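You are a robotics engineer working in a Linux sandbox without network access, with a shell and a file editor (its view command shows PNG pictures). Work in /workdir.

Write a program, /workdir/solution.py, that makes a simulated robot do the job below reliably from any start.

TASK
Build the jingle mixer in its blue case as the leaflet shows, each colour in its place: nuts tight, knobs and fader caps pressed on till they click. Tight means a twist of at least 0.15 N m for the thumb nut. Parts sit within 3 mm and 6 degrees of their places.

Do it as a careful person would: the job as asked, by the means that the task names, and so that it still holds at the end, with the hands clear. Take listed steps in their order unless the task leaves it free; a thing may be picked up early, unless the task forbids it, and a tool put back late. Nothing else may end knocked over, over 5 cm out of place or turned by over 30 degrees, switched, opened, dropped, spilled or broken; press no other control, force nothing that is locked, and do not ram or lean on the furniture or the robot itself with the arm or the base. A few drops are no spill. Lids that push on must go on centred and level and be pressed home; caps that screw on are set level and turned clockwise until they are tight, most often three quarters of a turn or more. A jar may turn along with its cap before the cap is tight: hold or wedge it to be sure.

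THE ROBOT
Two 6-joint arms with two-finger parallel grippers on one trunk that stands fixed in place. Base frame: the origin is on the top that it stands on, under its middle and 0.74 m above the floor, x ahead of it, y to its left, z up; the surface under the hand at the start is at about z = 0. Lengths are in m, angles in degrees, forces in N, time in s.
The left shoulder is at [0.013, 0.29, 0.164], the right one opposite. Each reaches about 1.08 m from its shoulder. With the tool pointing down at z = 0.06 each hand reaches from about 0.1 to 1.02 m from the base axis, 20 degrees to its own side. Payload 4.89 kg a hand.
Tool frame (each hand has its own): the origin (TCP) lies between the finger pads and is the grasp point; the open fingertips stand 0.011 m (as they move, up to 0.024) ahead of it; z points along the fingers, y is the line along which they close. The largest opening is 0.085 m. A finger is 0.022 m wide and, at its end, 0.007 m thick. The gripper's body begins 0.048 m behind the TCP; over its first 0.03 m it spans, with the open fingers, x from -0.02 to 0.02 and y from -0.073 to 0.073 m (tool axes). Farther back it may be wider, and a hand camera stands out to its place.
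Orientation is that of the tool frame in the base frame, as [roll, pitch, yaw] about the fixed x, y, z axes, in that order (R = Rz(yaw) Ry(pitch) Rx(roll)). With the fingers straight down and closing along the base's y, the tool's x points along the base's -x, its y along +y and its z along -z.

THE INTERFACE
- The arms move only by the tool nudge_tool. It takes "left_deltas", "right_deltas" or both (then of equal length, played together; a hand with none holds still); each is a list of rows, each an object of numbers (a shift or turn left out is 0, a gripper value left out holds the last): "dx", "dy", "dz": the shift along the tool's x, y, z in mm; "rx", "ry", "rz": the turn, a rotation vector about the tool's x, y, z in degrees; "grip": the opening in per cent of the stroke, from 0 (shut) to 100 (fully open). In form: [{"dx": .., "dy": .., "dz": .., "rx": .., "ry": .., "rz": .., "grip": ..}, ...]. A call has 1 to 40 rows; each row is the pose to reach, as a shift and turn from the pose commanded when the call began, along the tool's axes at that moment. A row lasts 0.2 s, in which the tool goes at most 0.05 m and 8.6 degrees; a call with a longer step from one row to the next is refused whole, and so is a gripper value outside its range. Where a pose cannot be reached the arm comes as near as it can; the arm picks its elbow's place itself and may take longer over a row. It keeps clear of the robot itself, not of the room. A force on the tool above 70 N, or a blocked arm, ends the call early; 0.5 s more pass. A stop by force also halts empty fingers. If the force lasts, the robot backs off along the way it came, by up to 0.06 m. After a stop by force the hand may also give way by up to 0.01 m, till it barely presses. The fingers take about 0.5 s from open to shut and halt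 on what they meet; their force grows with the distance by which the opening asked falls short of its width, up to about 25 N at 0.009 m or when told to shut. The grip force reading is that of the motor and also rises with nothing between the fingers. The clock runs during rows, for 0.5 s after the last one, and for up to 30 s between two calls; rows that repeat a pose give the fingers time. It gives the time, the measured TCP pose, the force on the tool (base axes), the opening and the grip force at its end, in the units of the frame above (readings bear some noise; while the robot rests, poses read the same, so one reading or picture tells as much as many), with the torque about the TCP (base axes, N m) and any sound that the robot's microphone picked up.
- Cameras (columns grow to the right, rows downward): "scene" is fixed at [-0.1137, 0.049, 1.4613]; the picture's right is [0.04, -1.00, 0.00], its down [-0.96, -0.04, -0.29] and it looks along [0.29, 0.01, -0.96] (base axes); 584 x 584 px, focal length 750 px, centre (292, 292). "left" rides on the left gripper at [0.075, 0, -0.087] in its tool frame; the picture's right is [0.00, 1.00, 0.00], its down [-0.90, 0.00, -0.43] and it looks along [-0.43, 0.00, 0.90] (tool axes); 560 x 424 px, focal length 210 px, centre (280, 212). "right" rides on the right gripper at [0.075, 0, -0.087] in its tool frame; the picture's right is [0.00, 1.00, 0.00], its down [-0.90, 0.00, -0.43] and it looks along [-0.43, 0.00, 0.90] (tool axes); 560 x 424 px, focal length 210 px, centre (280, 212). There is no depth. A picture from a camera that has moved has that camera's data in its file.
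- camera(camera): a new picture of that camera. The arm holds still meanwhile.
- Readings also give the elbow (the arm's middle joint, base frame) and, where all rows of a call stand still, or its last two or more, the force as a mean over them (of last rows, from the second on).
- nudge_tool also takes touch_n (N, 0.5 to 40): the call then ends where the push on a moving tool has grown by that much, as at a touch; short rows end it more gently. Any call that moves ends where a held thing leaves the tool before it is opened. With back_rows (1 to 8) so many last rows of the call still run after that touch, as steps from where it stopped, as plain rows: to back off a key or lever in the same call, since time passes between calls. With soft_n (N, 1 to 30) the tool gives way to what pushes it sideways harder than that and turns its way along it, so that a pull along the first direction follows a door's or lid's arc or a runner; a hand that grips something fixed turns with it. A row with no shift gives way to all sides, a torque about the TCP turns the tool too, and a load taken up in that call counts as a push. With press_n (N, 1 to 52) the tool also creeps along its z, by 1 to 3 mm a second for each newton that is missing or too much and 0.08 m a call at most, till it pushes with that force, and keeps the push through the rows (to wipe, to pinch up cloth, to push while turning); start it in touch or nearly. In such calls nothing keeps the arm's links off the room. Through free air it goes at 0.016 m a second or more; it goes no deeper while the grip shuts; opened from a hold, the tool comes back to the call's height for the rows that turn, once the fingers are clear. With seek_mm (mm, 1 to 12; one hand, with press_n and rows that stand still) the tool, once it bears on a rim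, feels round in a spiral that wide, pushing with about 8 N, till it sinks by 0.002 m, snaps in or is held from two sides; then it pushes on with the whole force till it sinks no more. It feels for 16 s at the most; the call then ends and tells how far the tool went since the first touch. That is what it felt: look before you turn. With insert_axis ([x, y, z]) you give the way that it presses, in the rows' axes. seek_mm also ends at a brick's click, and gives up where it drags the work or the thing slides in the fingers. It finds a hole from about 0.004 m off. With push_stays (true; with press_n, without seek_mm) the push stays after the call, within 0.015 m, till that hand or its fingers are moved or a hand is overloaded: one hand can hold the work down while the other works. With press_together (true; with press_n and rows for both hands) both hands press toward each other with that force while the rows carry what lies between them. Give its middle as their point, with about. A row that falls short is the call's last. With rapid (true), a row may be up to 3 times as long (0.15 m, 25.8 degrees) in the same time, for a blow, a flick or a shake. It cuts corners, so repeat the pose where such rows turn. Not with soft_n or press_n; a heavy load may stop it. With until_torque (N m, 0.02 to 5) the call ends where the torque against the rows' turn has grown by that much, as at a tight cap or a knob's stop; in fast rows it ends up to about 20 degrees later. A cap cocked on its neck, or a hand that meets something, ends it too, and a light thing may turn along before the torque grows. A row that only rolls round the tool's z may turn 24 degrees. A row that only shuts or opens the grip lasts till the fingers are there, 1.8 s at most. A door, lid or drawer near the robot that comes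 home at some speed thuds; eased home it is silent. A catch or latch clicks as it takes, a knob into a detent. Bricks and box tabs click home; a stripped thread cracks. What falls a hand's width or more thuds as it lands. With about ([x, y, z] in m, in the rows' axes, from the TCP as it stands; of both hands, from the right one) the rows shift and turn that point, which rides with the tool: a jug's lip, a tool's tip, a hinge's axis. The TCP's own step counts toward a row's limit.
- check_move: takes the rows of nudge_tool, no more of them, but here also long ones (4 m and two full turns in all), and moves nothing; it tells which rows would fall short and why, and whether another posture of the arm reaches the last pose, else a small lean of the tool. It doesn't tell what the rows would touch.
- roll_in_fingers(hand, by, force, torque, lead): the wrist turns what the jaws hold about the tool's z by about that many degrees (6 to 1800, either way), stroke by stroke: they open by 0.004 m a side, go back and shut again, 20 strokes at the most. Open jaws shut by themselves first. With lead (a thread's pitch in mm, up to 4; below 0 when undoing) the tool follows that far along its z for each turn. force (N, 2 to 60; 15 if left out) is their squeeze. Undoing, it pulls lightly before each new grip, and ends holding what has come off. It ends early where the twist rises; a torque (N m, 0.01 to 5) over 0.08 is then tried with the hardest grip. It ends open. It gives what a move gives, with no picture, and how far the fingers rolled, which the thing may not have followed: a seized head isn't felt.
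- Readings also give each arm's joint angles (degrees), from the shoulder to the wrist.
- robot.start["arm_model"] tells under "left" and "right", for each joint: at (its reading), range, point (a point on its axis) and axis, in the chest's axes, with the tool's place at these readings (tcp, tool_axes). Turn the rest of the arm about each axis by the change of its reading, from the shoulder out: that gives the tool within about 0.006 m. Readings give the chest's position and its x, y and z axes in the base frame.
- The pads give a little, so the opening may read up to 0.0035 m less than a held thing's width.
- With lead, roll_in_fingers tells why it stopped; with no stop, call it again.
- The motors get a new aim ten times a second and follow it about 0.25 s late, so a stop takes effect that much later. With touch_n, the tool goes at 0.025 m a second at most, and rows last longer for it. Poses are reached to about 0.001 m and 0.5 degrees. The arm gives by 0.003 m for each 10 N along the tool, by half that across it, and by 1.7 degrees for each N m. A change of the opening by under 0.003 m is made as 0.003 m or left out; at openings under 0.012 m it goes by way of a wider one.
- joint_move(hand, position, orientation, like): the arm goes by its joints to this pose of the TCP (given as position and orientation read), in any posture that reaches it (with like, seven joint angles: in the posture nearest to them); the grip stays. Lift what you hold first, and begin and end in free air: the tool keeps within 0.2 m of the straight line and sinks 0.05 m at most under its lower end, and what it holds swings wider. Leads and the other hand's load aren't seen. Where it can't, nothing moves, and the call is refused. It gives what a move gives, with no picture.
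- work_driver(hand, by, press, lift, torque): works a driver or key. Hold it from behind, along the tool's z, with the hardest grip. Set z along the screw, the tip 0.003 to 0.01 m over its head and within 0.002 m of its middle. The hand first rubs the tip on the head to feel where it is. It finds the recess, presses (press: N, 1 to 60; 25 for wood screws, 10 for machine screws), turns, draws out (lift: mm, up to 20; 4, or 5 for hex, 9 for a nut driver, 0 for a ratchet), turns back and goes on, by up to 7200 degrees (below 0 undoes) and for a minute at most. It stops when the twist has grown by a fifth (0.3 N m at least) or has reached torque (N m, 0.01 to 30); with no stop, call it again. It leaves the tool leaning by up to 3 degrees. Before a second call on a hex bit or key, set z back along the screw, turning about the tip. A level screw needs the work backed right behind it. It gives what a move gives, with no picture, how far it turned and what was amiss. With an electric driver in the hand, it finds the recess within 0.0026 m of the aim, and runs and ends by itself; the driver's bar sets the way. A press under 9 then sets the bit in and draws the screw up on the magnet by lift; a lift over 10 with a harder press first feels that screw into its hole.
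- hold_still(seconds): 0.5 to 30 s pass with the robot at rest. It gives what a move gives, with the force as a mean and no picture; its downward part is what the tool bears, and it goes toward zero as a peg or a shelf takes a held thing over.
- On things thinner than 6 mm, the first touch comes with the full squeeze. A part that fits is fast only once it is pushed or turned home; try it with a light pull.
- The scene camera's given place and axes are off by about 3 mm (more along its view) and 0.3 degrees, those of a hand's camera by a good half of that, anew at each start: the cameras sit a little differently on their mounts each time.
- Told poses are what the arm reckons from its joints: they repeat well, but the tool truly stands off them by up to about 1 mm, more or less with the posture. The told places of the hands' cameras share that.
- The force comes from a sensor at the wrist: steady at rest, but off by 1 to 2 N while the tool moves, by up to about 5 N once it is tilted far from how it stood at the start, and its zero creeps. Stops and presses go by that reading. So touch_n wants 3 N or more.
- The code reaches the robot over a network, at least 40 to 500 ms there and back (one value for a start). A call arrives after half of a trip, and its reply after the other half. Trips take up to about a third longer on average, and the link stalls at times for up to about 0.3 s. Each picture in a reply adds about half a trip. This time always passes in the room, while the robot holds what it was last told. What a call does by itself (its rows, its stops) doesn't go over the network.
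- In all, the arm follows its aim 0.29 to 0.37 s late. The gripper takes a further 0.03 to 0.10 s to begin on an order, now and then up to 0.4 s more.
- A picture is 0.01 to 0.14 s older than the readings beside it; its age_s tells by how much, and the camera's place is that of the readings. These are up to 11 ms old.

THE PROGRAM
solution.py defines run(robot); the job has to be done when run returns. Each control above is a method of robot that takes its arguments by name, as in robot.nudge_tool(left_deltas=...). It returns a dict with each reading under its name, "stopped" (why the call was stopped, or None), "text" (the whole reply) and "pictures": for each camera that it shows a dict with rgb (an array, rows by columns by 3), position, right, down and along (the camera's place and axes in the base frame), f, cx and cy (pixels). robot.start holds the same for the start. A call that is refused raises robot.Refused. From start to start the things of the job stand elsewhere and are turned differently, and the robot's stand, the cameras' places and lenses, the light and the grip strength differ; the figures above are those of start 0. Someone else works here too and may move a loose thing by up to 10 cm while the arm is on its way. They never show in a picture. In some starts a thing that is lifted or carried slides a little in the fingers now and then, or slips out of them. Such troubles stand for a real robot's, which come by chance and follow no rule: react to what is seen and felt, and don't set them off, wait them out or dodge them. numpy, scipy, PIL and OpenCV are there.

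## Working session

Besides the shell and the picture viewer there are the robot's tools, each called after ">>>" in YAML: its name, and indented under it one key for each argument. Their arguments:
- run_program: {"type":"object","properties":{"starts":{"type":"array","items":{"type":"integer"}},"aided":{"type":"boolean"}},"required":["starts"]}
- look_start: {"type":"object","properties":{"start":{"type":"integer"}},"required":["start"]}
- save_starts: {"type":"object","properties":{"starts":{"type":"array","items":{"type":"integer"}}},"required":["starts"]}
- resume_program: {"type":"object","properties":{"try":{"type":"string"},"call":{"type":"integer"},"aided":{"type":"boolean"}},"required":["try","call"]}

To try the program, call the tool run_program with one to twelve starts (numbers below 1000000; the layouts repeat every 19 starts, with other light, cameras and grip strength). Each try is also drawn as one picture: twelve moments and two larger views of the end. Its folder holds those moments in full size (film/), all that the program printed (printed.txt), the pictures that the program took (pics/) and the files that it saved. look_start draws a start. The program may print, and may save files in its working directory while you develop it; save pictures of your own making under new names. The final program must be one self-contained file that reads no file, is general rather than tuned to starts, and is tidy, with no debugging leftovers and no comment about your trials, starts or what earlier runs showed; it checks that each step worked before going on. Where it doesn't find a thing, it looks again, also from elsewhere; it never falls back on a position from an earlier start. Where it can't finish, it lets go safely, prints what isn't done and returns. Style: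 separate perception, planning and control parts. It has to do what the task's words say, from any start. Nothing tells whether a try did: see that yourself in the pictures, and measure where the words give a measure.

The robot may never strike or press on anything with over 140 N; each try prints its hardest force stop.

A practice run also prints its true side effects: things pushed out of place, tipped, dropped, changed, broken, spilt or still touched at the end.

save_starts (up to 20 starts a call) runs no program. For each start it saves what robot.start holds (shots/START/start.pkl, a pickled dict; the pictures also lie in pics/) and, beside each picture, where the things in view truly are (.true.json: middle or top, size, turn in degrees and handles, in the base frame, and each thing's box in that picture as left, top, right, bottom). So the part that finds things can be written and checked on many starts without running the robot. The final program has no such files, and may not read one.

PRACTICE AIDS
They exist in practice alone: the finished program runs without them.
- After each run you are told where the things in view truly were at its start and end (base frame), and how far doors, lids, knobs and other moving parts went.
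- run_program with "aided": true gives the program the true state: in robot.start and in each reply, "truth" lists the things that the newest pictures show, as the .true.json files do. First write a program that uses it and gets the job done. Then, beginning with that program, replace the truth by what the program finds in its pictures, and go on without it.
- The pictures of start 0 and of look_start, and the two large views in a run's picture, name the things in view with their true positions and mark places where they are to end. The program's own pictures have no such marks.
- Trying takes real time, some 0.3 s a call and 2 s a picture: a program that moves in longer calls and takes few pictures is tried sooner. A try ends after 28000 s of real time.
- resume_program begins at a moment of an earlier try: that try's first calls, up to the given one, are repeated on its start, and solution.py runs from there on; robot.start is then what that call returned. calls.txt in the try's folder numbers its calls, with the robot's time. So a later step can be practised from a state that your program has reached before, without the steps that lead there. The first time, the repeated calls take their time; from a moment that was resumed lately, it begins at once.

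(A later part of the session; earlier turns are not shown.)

```bash
cd /workdir; cat dev/p1_common.py dev/p2a_views.py
```

```text
"""Builds the jingle mixer in its blue case, as the leaflet beside it shows.

The file has five parts: measures, perception, planning, control and the job itself.
Lengths are in mm and angles in degrees. The case, the board and the panel share one set of
axes: u along the long side, v away from the FRONT wall, z up.
"""
import copy
import itertools
import math
from dataclasses import dataclass, replace

import cv2
import numpy as np
from scipy import fft
from scipy.ndimage import map_coordinates
from scipy.optimize import least_squares, linear_sum_assignment
from scipy.spatial.transform import Rotation

# ======================================================================================
# Measures and geometry
# ======================================================================================

UP = np.array([0.0, 0.0, 1.0])

CASE_SIZE, RIM_Z = (270.0, 170.0), 33.8
BOARD_SIZE, BOARD_Z = (259.0, 159.0), 22.4
PANEL_SIZE, PANEL_Z = (270.0, 170.0), 37.1
RACK_Z = 18.5
STUDS, STUD_Z = [(-117.0, -67.0), (117.0, 67.0), (-117.0, 67.0), (117.0, -67.0)], 46.0
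COLUMNS = (-80.0, -42.0, -4.0)
SHAFTS, SHAFT_Z = [(u, v) for v in (50.0, 10.0) for u in COLUMNS], 50.5
LEVERS, LEVER_Z = [(u, -52.0) for u in COLUMNS], 47.0
SLOT_V = -38.0
FRAMES = [(40.0, -4.0), (82.0, -4.0), (40.0, -46.0), (82.0, -46.0)]
METER = (55.0, 50.0)
HANDLE_U, HANDLE_SIZE = 119.0, (9.0, 50.0, 22.0)
TRAY_SIZE, TRAY_RIM_Z, TRAY_FLOOR_Z = (270.0, 250.0), 12.0, 4.0
LEAFLET_SIZE, PLAN_MIDDLE, PLAN_SCALE = (420.0, 300.0), (134.3, 45.6, 0.0), 0.4013


def rotation(vector):
    return Rotation.from_rotvec(np.asarray(vector, float), degrees=True).as_matrix()


def rotation_vector(matrix):
    return Rotation.from_matrix(matrix).as_rotvec(degrees=True)


def turn_z(angle):
    c, s = math.cos(math.radians(angle)), math.sin(math.radians(angle))
    return np.array([[c, -s, 0.0], [s, c, 0.0], [0.0, 0.0, 1.0]])


def wrap(angle, period=360.0):
    return (angle + period / 2) % period - period / 2


def norm(vector):
    return np.linalg.norm(vector, axis=-1)


def unit(vector):
    return vector / np.maximum(norm(vector), 1e-9)[..., None]


class Pose:
    """A frame: its origin p and its axes R (as columns)."""

    def __init__(self, p, R=None):
        self.p = np.array(p, float)
        self.R = np.eye(3) if R is None else np.array(R, float)

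    @staticmethod
    def flat(x, y, z, yaw=0.0):
        return Pose((x, y, z), turn_z(yaw))

    def __matmul__(self, other):
        return Pose(self.p + self.R @ other.p, self.R @ other.R)

    def __call__(self, points):
        return np.asarray(points, float) @ self.R.T + self.p

    def inverse(self):
        return Pose(-self.R.T @ self.p, self.R.T)

    def shifted(self, shift):
        return Pose(self.p + shift, self.R)

    def raised(self, height):
        return self.shifted(height * UP)

    def at_height(self, z):
        return self.raised(z - self.p[2])

    def nudged(self, step):
        """Shifted by step[:3] and turned about its origin by step[3:], both in the outer axes."""
        return Pose(self.p + step[:3], rotation(step[3:]) @ self.R)

    def levelled(self):
        return Pose.flat(*self.p, self.yaw)

    def distance(self, other):
        return norm(self.p - other.p)

    def angle(self, other):
        return norm(rotation_vector(self.R.T @ other.R))

    @property
    def yaw(self):
        return math.degrees(math.atan2(self.R[1, 0], self.R[0, 0]))

    @property
    def tilt(self):
        return math.degrees(math.acos(np.clip(self.R[2, 2], -1, 1)))


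class Setback(Exception):
    """A step did not go as planned."""


LEAFLET_LEAN = Pose((0, 0, 0), rotation((60, 0, 0)))

# ======================================================================================
# Perception: pictures and edge fitting
# ======================================================================================

# The lower edge of the gripper in its own camera's picture (one half, as columns from the side
# and rows from the bottom), at three openings.
GRIPPER_OUTLINES = {
    0.0: [(72, 0), (190, 130), (215, 144), (245, 146), (255, 152), (262, 183), (269, 193),
          (280, 193), (280, 165), (280, 115), (280, 72), (280, 72)],
    42.0: [(23, 0), (135, 130), (160, 141), (190, 143), (205, 150), (222, 182), (231, 191),
           (244, 191), (247, 165), (238, 115), (230, 72), (280, 72)],
    85.0: [(-12, 0), (70, 108), (95, 117), (125, 122), (150, 135), (172, 168), (188, 181),
           (204, 181), (208, 155), (186, 95), (190, 72), (280, 72)],
}
LUMA = np.array([0.3, 0.59, 0.11])
FLAT, LEVEL, FREE = (0, 1, 5), (0, 1, 2, 5), (0, 1, 2, 3, 4, 5)


def gripper_mask(shape, opening):
    """The pixels that the gripper covers, with a margin."""
    openings = sorted(GRIPPER_OUTLINES)
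    outlines = np.array([GRIPPER_OUTLINES[o] for o in openings], float)
    outline = np.apply_along_axis(lambda values: np.interp(opening, openings, values), 0, outlines)
    mask = np.zeros(shape, np.uint8)
    cv2.fillPoly(mask, [np.vstack([outline, [(280, 0)]]).round().astype(np.int32)], 1)
    mask = cv2.dilate(mask | mask[:, ::-1], cv2.getStructuringElement(cv2.MORPH_ELLIPSE, (9, 9)))
    return mask[::-1] > 0


class View:
    """A picture from a hand's camera. mount is the correction of that camera's told place."""

    def __init__(self, picture, opening, mount):
        self.rgb = np.asarray(picture["rgb"], np.float32)
        axes = np.array([picture["right"], picture["down"], picture["along"]], float).T
        self.told = Pose(1000 * np.array(picture["position"]), Rotation.from_matrix(axes).as_matrix())
        self.focal = picture["f"]
        self.middle = np.array([picture["cx"], picture["cy"]]) - 0.5
        self.free = ~gripper_mask(self.rgb.shape[:2], opening)
        self.free[:3] = self.free[-3:] = self.free[:, :3] = self.free[:, -3:] = False
        self.pose = self.told
        self.remount(mount)

    def remount(self, mount):
        self.pose = self.told @ Pose(mount[:3], rotation(mount[3:]))

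    def within(self, frame):
        """The same view, told in the axes of the given frame."""
        view = copy.copy(self)
        view.pose = frame.inverse() @ self.pose
        return view

    def project(self, points):
        local = (np.asarray(points, float) - self.pose.p) @ self.pose.R
        return self.middle + self.focal * local[..., :2] / np.maximum(local[..., 2:], 1.0)

    def rays(self, pixels):
        flat = (np.asarray(pixels, float) - self.middle) / self.focal
        return np.concatenate([flat, np.ones_like(flat[..., :1])], -1) @ self.pose.R.T

    def at_height(self, pixels, z):
        rays = self.rays(pixels)
        return self.pose.p + rays * (z - self.pose.p[2]) / np.minimum(rays[..., 2:], -1e-3)

    def shows(self, pixels):
        rows, columns = self.free.shape
        index = np.round(pixels).astype(int)
        return self.free[index[..., 1].clip(0, rows - 1), index[..., 0].clip(0, columns - 1)]

    def colours(self, pixels):
        pixels = np.asarray(pixels, float)
        where = [pixels[..., 1], pixels[..., 0]]
        return np.stack([map_coordinates(self.rgb[..., k], where, order=1, mode="nearest")
                         for k in range(3)], -1)

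    def resample(self, points):
        """The picture at a grid of points in space, and which of them it shows."""
        pixels = self.project(points).astype(np.float32)
        return cv2.remap(self.rgb, pixels, None, cv2.INTER_LINEAR), self.shows(pixels)


def plane_grid(pose, half_x, half_y, pitch):
    """Points in the xy plane of a frame: x grows with the column and y with the row."""
    x, y = np.meshgrid(np.arange(-half_x, half_x, pitch), np.arange(-half_y, half_y, pitch))
    return pose(np.stack([x, y, 0 * x], -1))


class Edges:
    """Samples of a thing's edges. Along `across`, the mix of colour channels `channel` falls.

    `side` is 1 for an edge that is clean only when seen over the surface behind it, -1 for one that
    is clean only from the front, and 0 for any. Blur makes a small bright or dark shape look larger or
    smaller all round; `swell` is how many pixels of that are put up with."""
    swell = 0.0

    def __init__(self, points, along, across, channel, side=0):
        self.points, self.along, self.across = (np.array(a, float) for a in (points, along, across))
        self.channel = np.broadcast_to(np.array(channel, float), self.points.shape)
        self.side = np.broadcast_to(side, len(self.points))

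    def seen_from(self, eye):
        return self.side * ((self.points - eye) * self.across).sum(1) >= 0

    def profiles(self, colours, samples):
        return (colours * self.channel[samples, None]).sum(2)

    def tolerance(self, view, pose):
        """How many pixels an edge may be off. Rounded corners show more from near by."""
        return max(0.7, (0.5 + 0.5 * view.focal / view.pose.distance(pose)) * bool(self.swell))

    @staticmethod
    def join(groups):
        names = ("points", "along", "across", "channel", "side")
        return Edges(*(np.concatenate([getattr(group, name) for group in groups]) for name in names))

    @staticmethod
    def rectangle(centre, size, z, channel, side=0, pitch=4.0):
        points, across = [], []
        for axis, sign in itertools.product((0, 1), (-1, 1)):
            reach = size[1 - axis] / 2 - 2
            for offset in np.linspace(-reach, reach, max(2, round(size[1 - axis] / pitch))):
                point = np.array([*centre, z], float)
                point[axis] += sign * size[axis] / 2
                point[1 - axis] += offset
                points.append(point)
                across.append(sign * np.eye(3)[axis])
        return Edges(points, np.cross(UP, across), across, channel, side)

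    @staticmethod
    def circle(centre, radius, z, channel, side=0, count=12):
        angles = np.arange(count) * 2 * np.pi / count
        across = np.stack([np.cos(angles), np.sin(angles), 0 * angles], 1)
        return Edges(np.array([*centre, z]) + radius * across, np.cross(UP, across), across, channel, side)


@dataclass
class Matches:
    """Edge samples that were found in one view: where, and across which direction."""
    view: View
    points: np.ndarray
    pixels: np.ndarray
    normals: np.ndarray
    expected: int
    swell: float

    def errors(self, pose):
        errors = ((self.view.project(pose(self.points)) - self.pixels) * self.normals).sum(1)
        return errors - np.clip(errors.clip(-1.5, 1.5).sum() / (len(errors) + 2), -self.swell, self.swell)


def steepest(steps, offsets):
    """For each row of steps: the offset of its peak, the peak, and whether it is a true peak."""
    k = steps.argmax(1).clip(1, steps.shape[1] - 2)
    before, peak, after = (steps[np.arange(len(k)), k + i] for i in (-1, 0, 1))
    fraction = 0.5 * (before - after) / np.minimum(before - 2 * peak + after, -1e-9)
    where = offsets[k] + (offsets[1] - offsets[0]) * fraction.clip(-1, 1)
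    return where, peak, (peak >= before) & (peak >= after)


def match_edges(view, edges, pose, reach, least_step=7.0):
    """Looks for each edge sample within `reach` pixels of where the pose puts it."""
    points, along, across = pose(edges.points), edges.along @ pose.R.T, edges.across @ pose.R.T
    pixels = view.project(points)
    tangents = unit(view.project(points + 0.1 * along) - pixels)
    normals = tangents[:, ::-1] * (1, -1)
    normals *= np.sign(((view.project(points + 0.1 * across) - pixels) * normals).sum(1))[:, None]
    usable = view.shows(pixels) & edges.seen_from(pose.inverse()(view.pose.p))
    pixels, normals = pixels[usable], normals[usable]
    offsets = np.arange(-reach - 1.5, reach + 1.6, 0.5)
    profile = edges.profiles(view.colours(pixels[:, None] + offsets[:, None] * normals[:, None]), usable)
    where, step, is_peak = steepest(profile[:, :-4] - profile[:, 4:], offsets[2:-2])
    pixels = pixels + where[:, None] * normals
    found = is_peak & (step > least_step) & view.shows(pixels)
    return Matches(view, edges.points[usable][found], pixels[found], normals[found], usable.sum(), edges.swell)


@dataclass
class Fit:
    """A fitted pose, the share of the edges in view that bear it out, and their number."""
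    pose: Pose
    share: float
    count: int


def solve_pose(matches, pose, freedom, scale):
    def moved(values):
        step = np.zeros(6)
        step[list(freedom)] = values
        return pose.nudged(step)

    def errors(values):
        trial = moved(values)
        return np.concatenate([m.errors(trial) for m in matches] + [0.02 * values])

    return moved(least_squares(errors, np.zeros(len(freedom)), loss="cauchy", f_scale=scale, max_nfev=12).x)


def fit_edges(views, edges, pose, freedom, reaches=(6, 4, 2.5, 1.5)):
    matches = []
    for reach in reaches:
        matches = [match_edges(view, edges, pose, reach) for view in views]
        pose = solve_pose(matches, pose, freedom, reach / 4)
    count = int(sum((abs(m.errors(pose)) < edges.tolerance(m.view, pose)).sum() for m in matches))
    return Fit(pose, count / max(sum(m.expected for m in matches), 1), count)


def search_edges(view, edges, plane, yaws, pitch=2.5, half=400.0):
    """For each yaw, the best score and pose of an edge model whose first edge lies in the plane."""
    grid = plane_grid(plane, half, half, pitch)
    image, shown = view.resample(grid)
    channel, height = edges.channel[0], edges.points[0, 2]
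    plain = cv2.GaussianBlur(image @ channel.astype(np.float32), (0, 0), 0.8)
    slope = cv2.Sobel(plain, -1, 1, 0, scale=-0.125) + 1j * cv2.Sobel(plain, -1, 0, 1, scale=-0.125)
    slope *= cv2.erode(shown.astype(np.uint8), np.ones((5, 5))) / (abs(slope) + 4)
    frequency = fft.fftfreq(len(slope)).astype(np.float32) ** 2
    spectrum = fft.fft2(slope) * np.exp(-28 * (frequency + frequency[:, None]))
    level = abs(edges.points[:, 2] - height) < 4
    signs = np.sign(edges.channel[level] @ channel)
    peaks = []
    for yaw in yaws:
        cells = np.round(edges.points[level] @ turn_z(yaw).T / pitch).astype(int)
        across = edges.across[level] @ turn_z(yaw).T
        template = np.zeros(slope.shape, np.complex64)
        np.add.at(template, (cells[:, 1], cells[:, 0]), signs * (across[:, 0] + 1j * across[:, 1]))
        score = fft.ifft2(spectrum * np.conj(fft.fft2(template))).real
        peak = np.unravel_index(score.argmax(), score.shape)
        peaks.append((score[peak], Pose(grid[peak], plane.R) @ Pose.flat(0, 0, -height, yaw)))
    return peaks


def distinct_best(peaks, wanted):
    poses = []
    for _, pose in sorted(peaks, key=lambda peak: -peak[0]):
        if len(poses) < wanted and all(pose.distance(p) > 15 or pose.angle(p) > 10 for p in poses):
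            poses.append(pose)
    return poses


def calibrate_mount(views, edges, pose):
    """The camera's true place on its hand, from views of one thing from several sides."""
    spread = np.array([1.5, 1.5, 2.5, 0.2, 0.2, 0.2])
    mount = np.zeros(6)
    for reach in (7, 4, 2, 1.5):
        matches = [match_edges(view, edges, pose, reach) for view in views]

        def errors(values):
            for view in views:
                view.remount(values[:6])
            misses = np.concatenate([m.errors(pose.nudged(values[6:])) for m in matches])
            return np.r_[misses / (1 + (4 * misses / reach) ** 2) ** 0.25, values[:6] / spread]

        values = least_squares(errors, np.r_[mount, np.zeros(6)]).x
        errors(values)
        mount, pose = values[:6], pose.nudged(values[6:])
    return mount


# ======================================================================================
# Perception: the large things
# ======================================================================================

def case_edges():
    """The origin lies on the table, under the case's middle."""
    blue = (-1, 0, 1)
    return Edges.join([Edges.rectangle((0, 0), CASE_SIZE, RIM_Z, blue, side=1),
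                       Edges.rectangle((0, 0), CASE_SIZE, 0, blue, side=-1, pitch=12)])


def board_edges(in_case):
    """The origin lies in the middle of the board's upper face."""
    green, bright = np.array([0.0, 1.0, -0.3]), np.array([1.0, 0.0, 0.0])
    blocks = [(METER, (45.2, 19), 17.3), (np.mean(FRAMES, 0), (80.2, 80.2), 4.2)]
    return Edges.join(
        [Edges.rectangle((0, 0), BOARD_SIZE, 0, green if in_case else (-1, 1, 0), pitch=6)]
        + [Edges.rectangle(frame, (33.3, 33.3), z, green, side, pitch=8 if in_case else 4)
           for frame in FRAMES for z, side in ((3.3, -1), (0, 1))]
        + [Edges.rectangle(centre, size, z, -green, side)
           for centre, size, height in blocks for z, side in ((height, 1), (0, -1))]
        + [Edges.rectangle(shaft, (15.9, 15.9), 9.4, bright) for shaft in SHAFTS]
        + [Edges.rectangle((u, SLOT_V), (11.7, 51.6), 8.6, bright) for u in COLUMNS])


def panel_edges():
    """The origin lies in the middle of the plate's upper face."""
    pale = np.array([0.0, 0.3, 0.7])
    return Edges.join(
        [Edges.rectangle((0, 0), PANEL_SIZE, 0, pale, pitch=6)]
        + [Edges.circle(stud, 3.5, 0, -pale, count=8) for stud in STUDS]
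        + [Edges.circle(shaft, 4.2, 0, -pale, count=8) for shaft in SHAFTS]
        + [Edges.rectangle((u, SLOT_V), (6.4, 43.4), 0, -pale) for u in COLUMNS]
        + [Edges.rectangle(frame, (29.5, 29.5), 0, -pale) for frame in FRAMES]
        + [Edges.rectangle(METER, (48.5, 22.5), 0, -pale)]
        + [Edges.rectangle((u, 0), HANDLE_SIZE[:2], HANDLE_SIZE[2], -pale, side=1) for u in (-HANDLE_U, HANDLE_U)])


def tray_edges():
    """The tray of small parts. The origin lies on the table, under its middle."""
    return Edges.rectangle((0, 0), TRAY_SIZE, TRAY_RIM_Z, (-1, 0, 1), pitch=3)


def leaflet_edges():
    """The sheet and its plan. The origin is the middle of the lower edge, and y runs up the sheet."""
    pale = np.array([0.0, 0.0, 1.0])
    plan = Edges.join(
        [Edges.rectangle((0, 0), PANEL_SIZE, 0, -pale, pitch=10), Edges.rectangle(METER, (48.5, 22.5), 0, -pale)]
        + [Edges.circle(stud, 12.5, 0, -pale) for stud in STUDS]
        + [Edges.circle(shaft, 10, 0, -pale) for shaft in SHAFTS]
        + [Edges.rectangle((u, 0), HANDLE_SIZE[:2], 0, -pale) for u in (-HANDLE_U, HANDLE_U)])
    plan.points = on_plan(plan.points)
    return Edges.join([Edges.rectangle((0, LEAFLET_SIZE[1] / 2), LEAFLET_SIZE, 0, pale, pitch=8), plan])


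def on_plan(points):
    """Where the leaflet's FROM ABOVE plan draws these points of the panel."""
    return np.asarray(points, float) * PLAN_SCALE + PLAN_MIDDLE


@dataclass(eq=False)
class Large:
    """A large thing: its edges, the height at which to search for it and how it may lie."""
    name: str
    edges: Edges
    search_z: float
    yaws: range
    freedom: tuple
    least_share: float

    def track(self, view, pose, freedom=None):
        """Its pose near a known one, or None."""
        fit = fit_edges([view], self.edges, pose, freedom or self.freedom)
        return fit.pose if self.trusts(fit) else None

    def refine(self, view, pose):
        """Its pose where it is known to lie flat and is partly hidden, or None."""
        fit = fit_edges([view], self.edges, pose, FLAT, (5, 3, 2, 1.5))
        return fit.pose if fit.share > 0.33 and fit.count > 45 and fit.pose.distance(pose) < 5 else None

    def find(self, view, z=None):
        """Its pose anywhere in the view, or None."""
        planes = self.planes(view, z or self.search_z)
        peaks = [peak for plane in planes for peak in search_edges(view, self.edges, plane, self.yaws)]
        fits = [fit_edges([view], self.edges, guess, self.freedom, (7, 5, 4, 2.5, 1.5))
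                for guess in distinct_best(peaks, 4)]
        fits = [fit for fit in fits if self.trusts(fit) and self.looks_right(view, fit.pose)]
        return max(fits, key=lambda fit: fit.count).pose if fits else None

    def planes(self, view, z):
        return [Pose(view.at_height(view.middle - (0, 60), z))]

    def trusts(self, fit):
        return fit.share > self.least_share and fit.count > 90

    def looks_right(self, view, pose):
        return True


class BlueCase(Large):
    """The case has the tray's length, and is told from it by its blue rim."""

    def looks_right(self, view, pose):
        pixels = view.project(pose(self.edges.points - 1.5 * self.edges.across))
        red, _, blue = np.median(view.colours(pixels[view.shows(pixels)]), 0)
        return blue > 1.2 * red and abs(pose.p[2]) < 12


class Leaning(Large):
    """A sheet that stands on the table and leans back from the robot."""

    def planes(self, view, z):
        return [Pose.flat(view.pose.p[0] + ahead, view.pose.p[1], z, yaw) @ LEAFLET_LEAN
                for ahead in range(100, 380, 14) for yaw in range(-110, -69, 10)]


CASE = BlueCase("case", case_edges(), RIM_Z, range(-180, 0, 2), LEVEL, 0.6)
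BOARD = Large("circuit board", board_edges(False), RACK_Z, range(-180, 180, 3), FREE, 0.5)
LAID_BOARD = replace(BOARD, edges=board_edges(True))
PANEL = Large("front panel", panel_edges(), RACK_Z, range(-180, 180, 3), FREE, 0.5)
TRAY = Large("tray", tray_edges(), TRAY_RIM_Z, range(-180, 0, 2), LEVEL, 0.55)
LEAFLET = Leaning("leaflet", leaflet_edges(), 5.0, range(1), LEVEL, 0.55)
```

```bash
cd /workdir; cat dev/p3a_reach.py dev/p3b_plans.py
```

```text
# ======================================================================================
# Planning
# ======================================================================================

TIP = 23.7
WRIST_BACK = 242.0
ROLL_LIMIT = 155.0
OPEN = 85.0
CARRY_Z = 115.0
FINGERS_DOWN = np.diag([-1.0, 1.0, -1.0])


def hand_pose(position, yaw=0.0, pitch=0.0):
    """Fingers down. At yaw 0 the camera is on the robot's side; pitch tips the fingers ahead."""
    return Pose(position, turn_z(yaw) @ rotation((0, -pitch, 0)) @ FINGERS_DOWN)


def hand_yaw(pose):
    R = pose.R @ FINGERS_DOWN
    return math.degrees(math.atan2(R[1, 0] - R[0, 1], R[0, 0] + R[1, 1]))


def backed(hand, distance):
    """The hand drawn back along its fingers."""
    return hand @ Pose((0, 0, -distance))


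def backed_to(hand, z):
    return backed(hand, max(z - hand.p[2], 0) / abs(hand.R[2, 2]))


class Reach:
    """A rough model of one arm: which way it heads for a pose, and how its wrist must turn."""

    def __init__(self, model):
        points = 1000 * np.array(model["point"])
        self.base = points[0, :2]
        self.offset = (points[5] - points[0]) @ model["axis"][1]

    def radius(self, pose):
        return norm(pose((0, 0, -WRIST_BACK))[:2] - self.base)

    def heading(self, pose):
        x, y = pose((0, 0, -WRIST_BACK))[:2] - self.base
        return math.degrees(math.atan2(y, x) - math.asin(np.clip(self.offset / math.hypot(x, y), -1, 1)))

    def roll(self, pose):
        return wrap(hand_yaw(pose) - self.heading(pose))

    def slack(self, pose):
        """How far the wrist is inside the ring that it can reach."""
        least = np.interp(pose.p[2], (30, 120), (250, 215))
        return min(self.radius(pose) - least, 890 - self.radius(pose))

    def likely(self, pose):
        return self.slack(pose) > 0 and abs(self.roll(pose)) < ROLL_LIMIT + 8

    def between(self, start, end, fractions, about):
        """Poses on the way. The point `about` goes straight, and the wrist turns the way that its range allows."""
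        yaws = [self.heading(pose) + self.roll(pose) for pose in (start, end)]
        leans = [rotation_vector(turn_z(-yaw) @ pose.R @ FINGERS_DOWN) for yaw, pose in zip(yaws, (start, end))]
        ends = np.c_[[start(about), end(about)], leans, yaws]
        return [Pose(mix[:3], turn_z(mix[6]) @ rotation(mix[3:6]) @ FINGERS_DOWN) @ Pose(np.negative(about))
                for mix in ends[0] + np.outer(fractions, ends[1] - ends[0])]

    def path(self, poses, step, turn, about=(0, 0, 0)):
        """The way through the poses, cut into steps no longer than the given ones."""
        path = []
        for start, end in itertools.pairwise(poses):
            rough = self.between(start, end, np.linspace(0, 1, 9), about)
            need = 8 * max(max(a.distance(b) / step, a.angle(b) / turn) for a, b in itertools.pairwise(rough))
            count = max(1, math.ceil(need))
            path += self.between(start, end, np.arange(1, count + 1) / count, about)
        return path


@dataclass
class Block:
    """A box or an upright cylinder, placed by the middle of its foot."""
    pose: Pose
    size: tuple
    is_round: bool = False


def part_block(part):
    return Block(part.pose, part.kind.size, not part.kind.symmetry)


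def wall_blocks(frame, size, height, thickness):
    length, width = size
    return [Block(frame @ Pose.flat(0, (across - thickness) / 2 * side, 0), (along, thickness, height))
            for frame, along, across in ((frame, length, width), (frame @ Pose.flat(0, 0, 0, 90), width, length))
            for side in (-1, 1)]


def mixer_blocks(bench):
    def standing(spots, size, is_round=False):
        return [Block(bench.deck @ Pose.flat(*spot, 0), size, is_round) for spot in spots]

    blocks = wall_blocks(bench.deck, CASE_SIZE, RIM_Z, 4) + [part_block(part) for part in bench.fitted()]
    blocks += standing(STUDS, (6, 6, STUD_Z), True) + standing(SHAFTS, (6, 6, SHAFT_Z), True)
    blocks += standing(LEVERS, (5, 9, LEVER_Z))
    if bench.top is PANEL:
        handles = standing([(-HANDLE_U, 0), (HANDLE_U, 0)], (*HANDLE_SIZE[:2], PANEL_Z + HANDLE_SIZE[2]))
        return blocks + handles + standing([(0, 0)], (*PANEL_SIZE, PANEL_Z))
    blocks += standing([(u, SLOT_V) for u in COLUMNS], (12, 52, BOARD_Z + 9)) + standing(SHAFTS, (16, 16, BOARD_Z + 10))
    return blocks + standing([METER], (46, 20, BOARD_Z + 18)) + standing([(0, 0)], (*BOARD_SIZE, BOARD_Z))


class Obstacles:
    """All that the hands must keep clear of, but for one part."""

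    def __init__(self, bench, bases, but=None):
        blocks = [Block(Pose((0, 0, -100)), (4000, 4000, 100)),
                  Block(bench.leaflet @ Pose((0, LEAFLET_SIZE[1] / 2, -100)), (*np.add(LEAFLET_SIZE, 14), 105))]
        blocks += [Block(Pose((0, 0, 0)), size, True) for size in ((96, 96, 45), (72, 72, 900))]
        blocks += [Block(Pose((*base, 0)), (170, 170, 240), True) for base in bases]
        blocks += mixer_blocks(bench) + [part_block(part) for part in bench.loose if part is not but]
        if bench.tray:
            blocks += [Block(bench.tray, (*TRAY_SIZE, TRAY_FLOOR_Z))]
            blocks += wall_blocks(bench.tray, TRAY_SIZE, TRAY_RIM_Z, 4)
        self.middles = np.array([block.pose((0, 0, block.size[2] / 2)) for block in blocks])[:, None]
        self.axes = np.array([block.pose.R for block in blocks])
        self.halves = np.array([block.size for block in blocks])[:, None] / 2
        self.radii = self.halves[..., 0] * [[block.is_round] for block in blocks]

    def clearance(self, points):
        excess = abs((points - self.middles) @ self.axes) - self.halves
        flat = excess[..., :2] + self.radii[..., None]
        side = norm(np.maximum(flat, 0)) + np.minimum(flat.max(-1), 0) - self.radii
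        return np.maximum(side, excess[..., 2]).min()


def hand_points(opening, narrowest=None):
    """Points on the hand, in its own axes, with the fingers anywhere between the two openings."""
    inner = (opening if narrowest is None else narrowest) / 2
    fingers = [(x, side * y, TIP - height)
               for height, thickness in ((0, 7), (5, 9), (10, 12), (15, 14), (30, 20), (45, 32), (70, 45))
               for y in np.linspace(inner, opening / 2 + thickness, 5 if height == 0 else 2)
               for x in (-11, -4, 4, 11) for side in (-1, 1)]
    camera = list(itertools.product((55, 100), (-25, 25), (-70, -120)))
    return np.vstack([fingers, camera, ring(48, -90), ring(48, -150), ring(60, -200), ring(60, -290)])


HAND_POINTS = hand_points(OPEN, 20)
PINCH = 7.0
TIP_HEIGHT = {PAD: 10.0, NUT: 4.0, KNOB: 6.5, CAP: 4.5}


@dataclass
class Grasp:
    """Where the hand takes a part, how the part then sits in it, and whether it can be fitted like that."""
    hand: Pose
    hold: Pose
    width: float
    leeway: float
    opening: float
    direct: bool
    merit: float


# From plain to awkward: the leans, sideways offsets, extra heights, skews and spare openings to try.
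GRASP_STYLES = (((0,), (0,), (0,), (0,), (14, 7)),
                ((0,), (0, -3.5, 3.5, -7, 7), (0, 3), (0,), (14, 7)),
                ((-15, 15), (0, -5, 5), (1, 4), (0,), (14, 7)),
                ((-30, 30, -42, 42), (0,), (3, 6), (0, -25, 25), (14, 7)))


def grasps_in_style(part, pitch, offset, rise, skew, play):
    """The grasps of one style all round a part. Fingers that come askew may turn it square as they shut."""
    kind = part.kind
    if skew and not kind.symmetry:
        return
    for turn in range(0, 360, 90 if kind.symmetry else 15):
        pinch = hand_pose(part.pose((0, 0, TIP_HEIGHT[kind] + rise + PINCH)), part.pose.yaw + turn + skew, pitch)
        hand = pinch @ Pose((offset, 0, PINCH - TIP))
        gripped = part.pose @ Pose.flat(0, 0, 0, skew if kind.symmetry else turn)
        width = kind.size[1 if turn % 180 == 0 else 0]
        direct = pitch == 0 and width == kind.size[0] and abs(offset) <= (0 if kind is NUT else 4)
        yield Grasp(hand, hand.inverse() @ gripped, width, 3 + abs(skew) / 4, width + play + abs(skew) / 3, direct,
                    play / 7 + 2 * direct - abs(pitch) / 12 - abs(skew) / 25)


@dataclass(eq=False)
class Plate:
    """The board or the panel: its height in the case, and where and how wide the fingers take it."""
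    thing: Large
    z: float
    grips: list
    width: float
    fingertips_down: bool

    def lies_flat(self, pose):
        return pose([(*stud, 0) for stud in STUDS])[:, 2].max() < self.z + 1.9


BOARD_PLATE = Plate(BOARD, BOARD_Z, [backed(hand_pose((*SHAFTS[5], 11.5 - pitch / 7), yaw, pitch), TIP)
                                     for yaw in (90, 45, 135, -90) for pitch in (0, -12, -24)], 6, False)
PANEL_PLATE = Plate(PANEL, PANEL_Z, [hand_pose((u, v, TIP), yaw) for u in (HANDLE_U, -HANDLE_U)
                                     for v, yaw in ((18, 90), (-18, -90))], 10, True)
PLATE_OUTLINE = Edges.rectangle((0, 0), PANEL_SIZE, 0, LUMA, pitch=20).points
PLATE_CARRY_Z = 80.0


class Planner:
    """Chooses grasps, routes and spots for one arm."""

    def __init__(self, bench, reach, bases):
        self.bench, self.reach, self.bases = bench, reach, bases

    def obstacles(self, but=None):
        return Obstacles(self.bench, self.bases, but)

    def routes(self, start, goal):
        """Ways from above the start to above the goal, the shortest first."""
        obstacles = self.obstacles()
        ends = [backed_to(pose, CARRY_Z) for pose in (start, goal)]
        axes = [ends[0].R, self.reach.between(*ends, [0.5], (0, 0, 0))[0].R, ends[1].R]
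        hubs = [Pose((self.bench.deck.p[0] + x, y, CARRY_Z + 15), R)
                for x in (-60, 30, 100) for y in (-260, -150, -60) for R in axes]
        hubs.sort(key=lambda hub: sum(max(hub.distance(end), 5 * hub.angle(end)) for end in ends))
        room = min(22, *(obstacles.clearance(end(HAND_POINTS)) - 3 for end in ends))
        slack = min(15, *(self.reach.slack(end) - 3 for end in ends))
        for route in [ends] + [[ends[0], hub, ends[1]] for hub in hubs]:
            if all(self.reach.slack(pose) > slack and obstacles.clearance(pose(HAND_POINTS)) > room
                   for pose in self.reach.path(route, 30, 15)):
                yield route

    def grasps(self, part):
        """Grasps of a loose part, the best first: from straight above if it can be, else leaning."""
        obstacles = self.obstacles(but=part)
        for styles in GRASP_STYLES:
            rated = []
            for grasp in (grasp for style in itertools.product(*styles) for grasp in grasps_in_style(part, *style)):
                hand = grasp.hand
                if self.reach.likely(hand):
                    room = obstacles.clearance(hand(hand_points(grasp.opening, grasp.width)))
                    side_room = obstacles.clearance(hand(hand_points(grasp.opening + 8) * (1.3, 1, 1)))
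                    merit = (min(room, 3) + min(side_room, 3) / 2 + grasp.merit
                             + min(self.reach.slack(hand), 30) / 12 - abs(hand_yaw(hand) - 20) / 90)
                    if room > 1.2:
                        rated.append((merit, grasp))
            chosen = []
            for _, grasp in sorted(rated, key=lambda pair: -pair[0]):
                if len(chosen) < 8 and all(grasp.hand.angle(other.hand) > 10 for other in chosen):
                    chosen.append(grasp)
                    yield grasp

    def turns(self, place, hold):
        """The turns in which a held part can go to its place, the best first."""
        obstacles = self.obstacles()
        points = hand_points(place.kind.size[0] + 6)[:, None] + oblong(5, 5) @ np.eye(2, 3)

        def merit(turn):
            hand = place.pose(self.bench.deck, turn) @ hold.inverse()
            camera_aside = norm((hand((75, 0, 0)) - self.bench.deck.p)[:2])
            cramped = place.kind is NUT and self.reach.roll(hand) < -20
            return (min(obstacles.clearance(hand(points.reshape(-1, 3))), 2) - camera_aside / 50
                    - abs(hand_yaw(hand) - 20) / 120 - 10 * cramped - 100 * (not self.reach.likely(hand)))

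        return sorted(range(0, 360, int(place.kind.symmetry or 15)), key=merit, reverse=True)[:4]

    def rests(self, part, hand):
        """Hand poses that stand a held part upright on a free spot, the best first."""
        obstacles = self.obstacles()
        upright = (hand @ part.pose).levelled()
        rated = []
        for x, y in itertools.product(range(160, 520, 20), range(-400, 0, 20)):
            z = self.bench.support((x, y, 0))
            if z in (0, TRAY_FLOOR_Z) and self.reach.slack(hand_pose((x, y, 30))) > 40:
                room = sum(obstacles.clearance(ring(radius, z + 5, 24) + (x, y, 0)) > 3 for radius in range(0, 56, 7))
                behind = max(x + 60 - self.bench.leaflet.p[0], 0)
                rated += [(room - norm(hand.p[:2] - (x, y)) / 300 - behind / 15, (x, y, z))] * bool(room > 4)
        for _, point in sorted(rated, reverse=True)[:6]:
            for turn in (0, -45, 45, -90, 90, 180):
                rest = Pose.flat(*point, upright.yaw + turn) @ part.pose.inverse()
                if self.reach.likely(rest) and obstacles.clearance(rest.raised(4)(hand_points(40))) > 2:
                    yield rest

    def lowest_spin(self, hand, opening):
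        """The lowest height at which the hand can turn all the way round, here."""
        obstacles = self.obstacles()
        points = np.vstack([hand_pose(hand.p * (1, 1, 0), yaw)(hand_points(opening)) for yaw in range(0, 360, 15)])
        heights = np.arange(PANEL_Z + TIP + TIP_HEIGHT[NUT], hand.p[2], 0.5)
        return next((z for z in heights if obstacles.clearance(points + z * UP) > 1.5), hand.p[2])

    def plate_lift(self, pose):
        """The poses by which a plate is lifted: first out from under the arm's shoulder, then up."""
        outward = pose(PLATE_OUTLINE)[:, :2] - self.reach.base
        nearest = outward[norm(outward).argmin()]
        clear = pose.shifted((*unit(nearest) * max(100 - norm(nearest), 0), 9))
        return [pose.raised(4), clear, clear.at_height(PLATE_CARRY_Z)]

    def plate_grips(self, plate, pose):
        """The grips by which the plate can be taken to the case, the best first."""
        start, rated = self.plate_lift(pose)[-1].levelled(), []
        for grip in plate.grips:
            plan = self.reach.likely(pose @ grip) and self.plate_route(start, self.bench.deck, grip.inverse())
            if plan:
                rated.append((plan[1] + (180 - grip.tilt) / 2 - min(self.reach.slack(pose @ grip), 25) / 2, grip))
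        return [grip for _, grip in sorted(rated, key=lambda pair: pair[0])]

    def plate_route(self, start, goal, hold):
        """The poses by which a held plate comes from its start to beside its goal, and their cost; or None."""
        obstacles = self.obstacles()
        outline = hold(PLATE_OUTLINE)
        points = np.vstack([HAND_POINTS, outline])
        beside = Pose((max(goal.p[0], 320), goal.p[1] + 290, start.p[2]), goal.R)
        spots = [(self.bench.deck.p[0] + x, y, start.p[2]) for y in (450, 550, 650) for x in (140, 200)]
        for stops in [[]] + [[Pose(spot, start.R), Pose(spot, goal.R)] for spot in spots]:
            route = [pose @ hold.inverse() for pose in (start, *stops, beside, goal.at_height(start.p[2]))]
            path = route[:1] + self.reach.path(route, 30, 10, hold.p)
            rolls = [self.reach.roll(pose) for pose in path]
            farthest = max(self.bench.leaflet.p[0] + 180, route[0](outline)[:, 0].max() + 2)
            room = min(15, obstacles.clearance(route[0](points)) - 2)
            if abs(np.diff(rolls)).max() < 90 and all(
                    self.reach.likely(pose) and pose(outline)[:, 0].max() < farthest
                    and obstacles.clearance(pose(points)) > room for pose in path):
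                return [start, *stops, beside], len(path)
        return None
```

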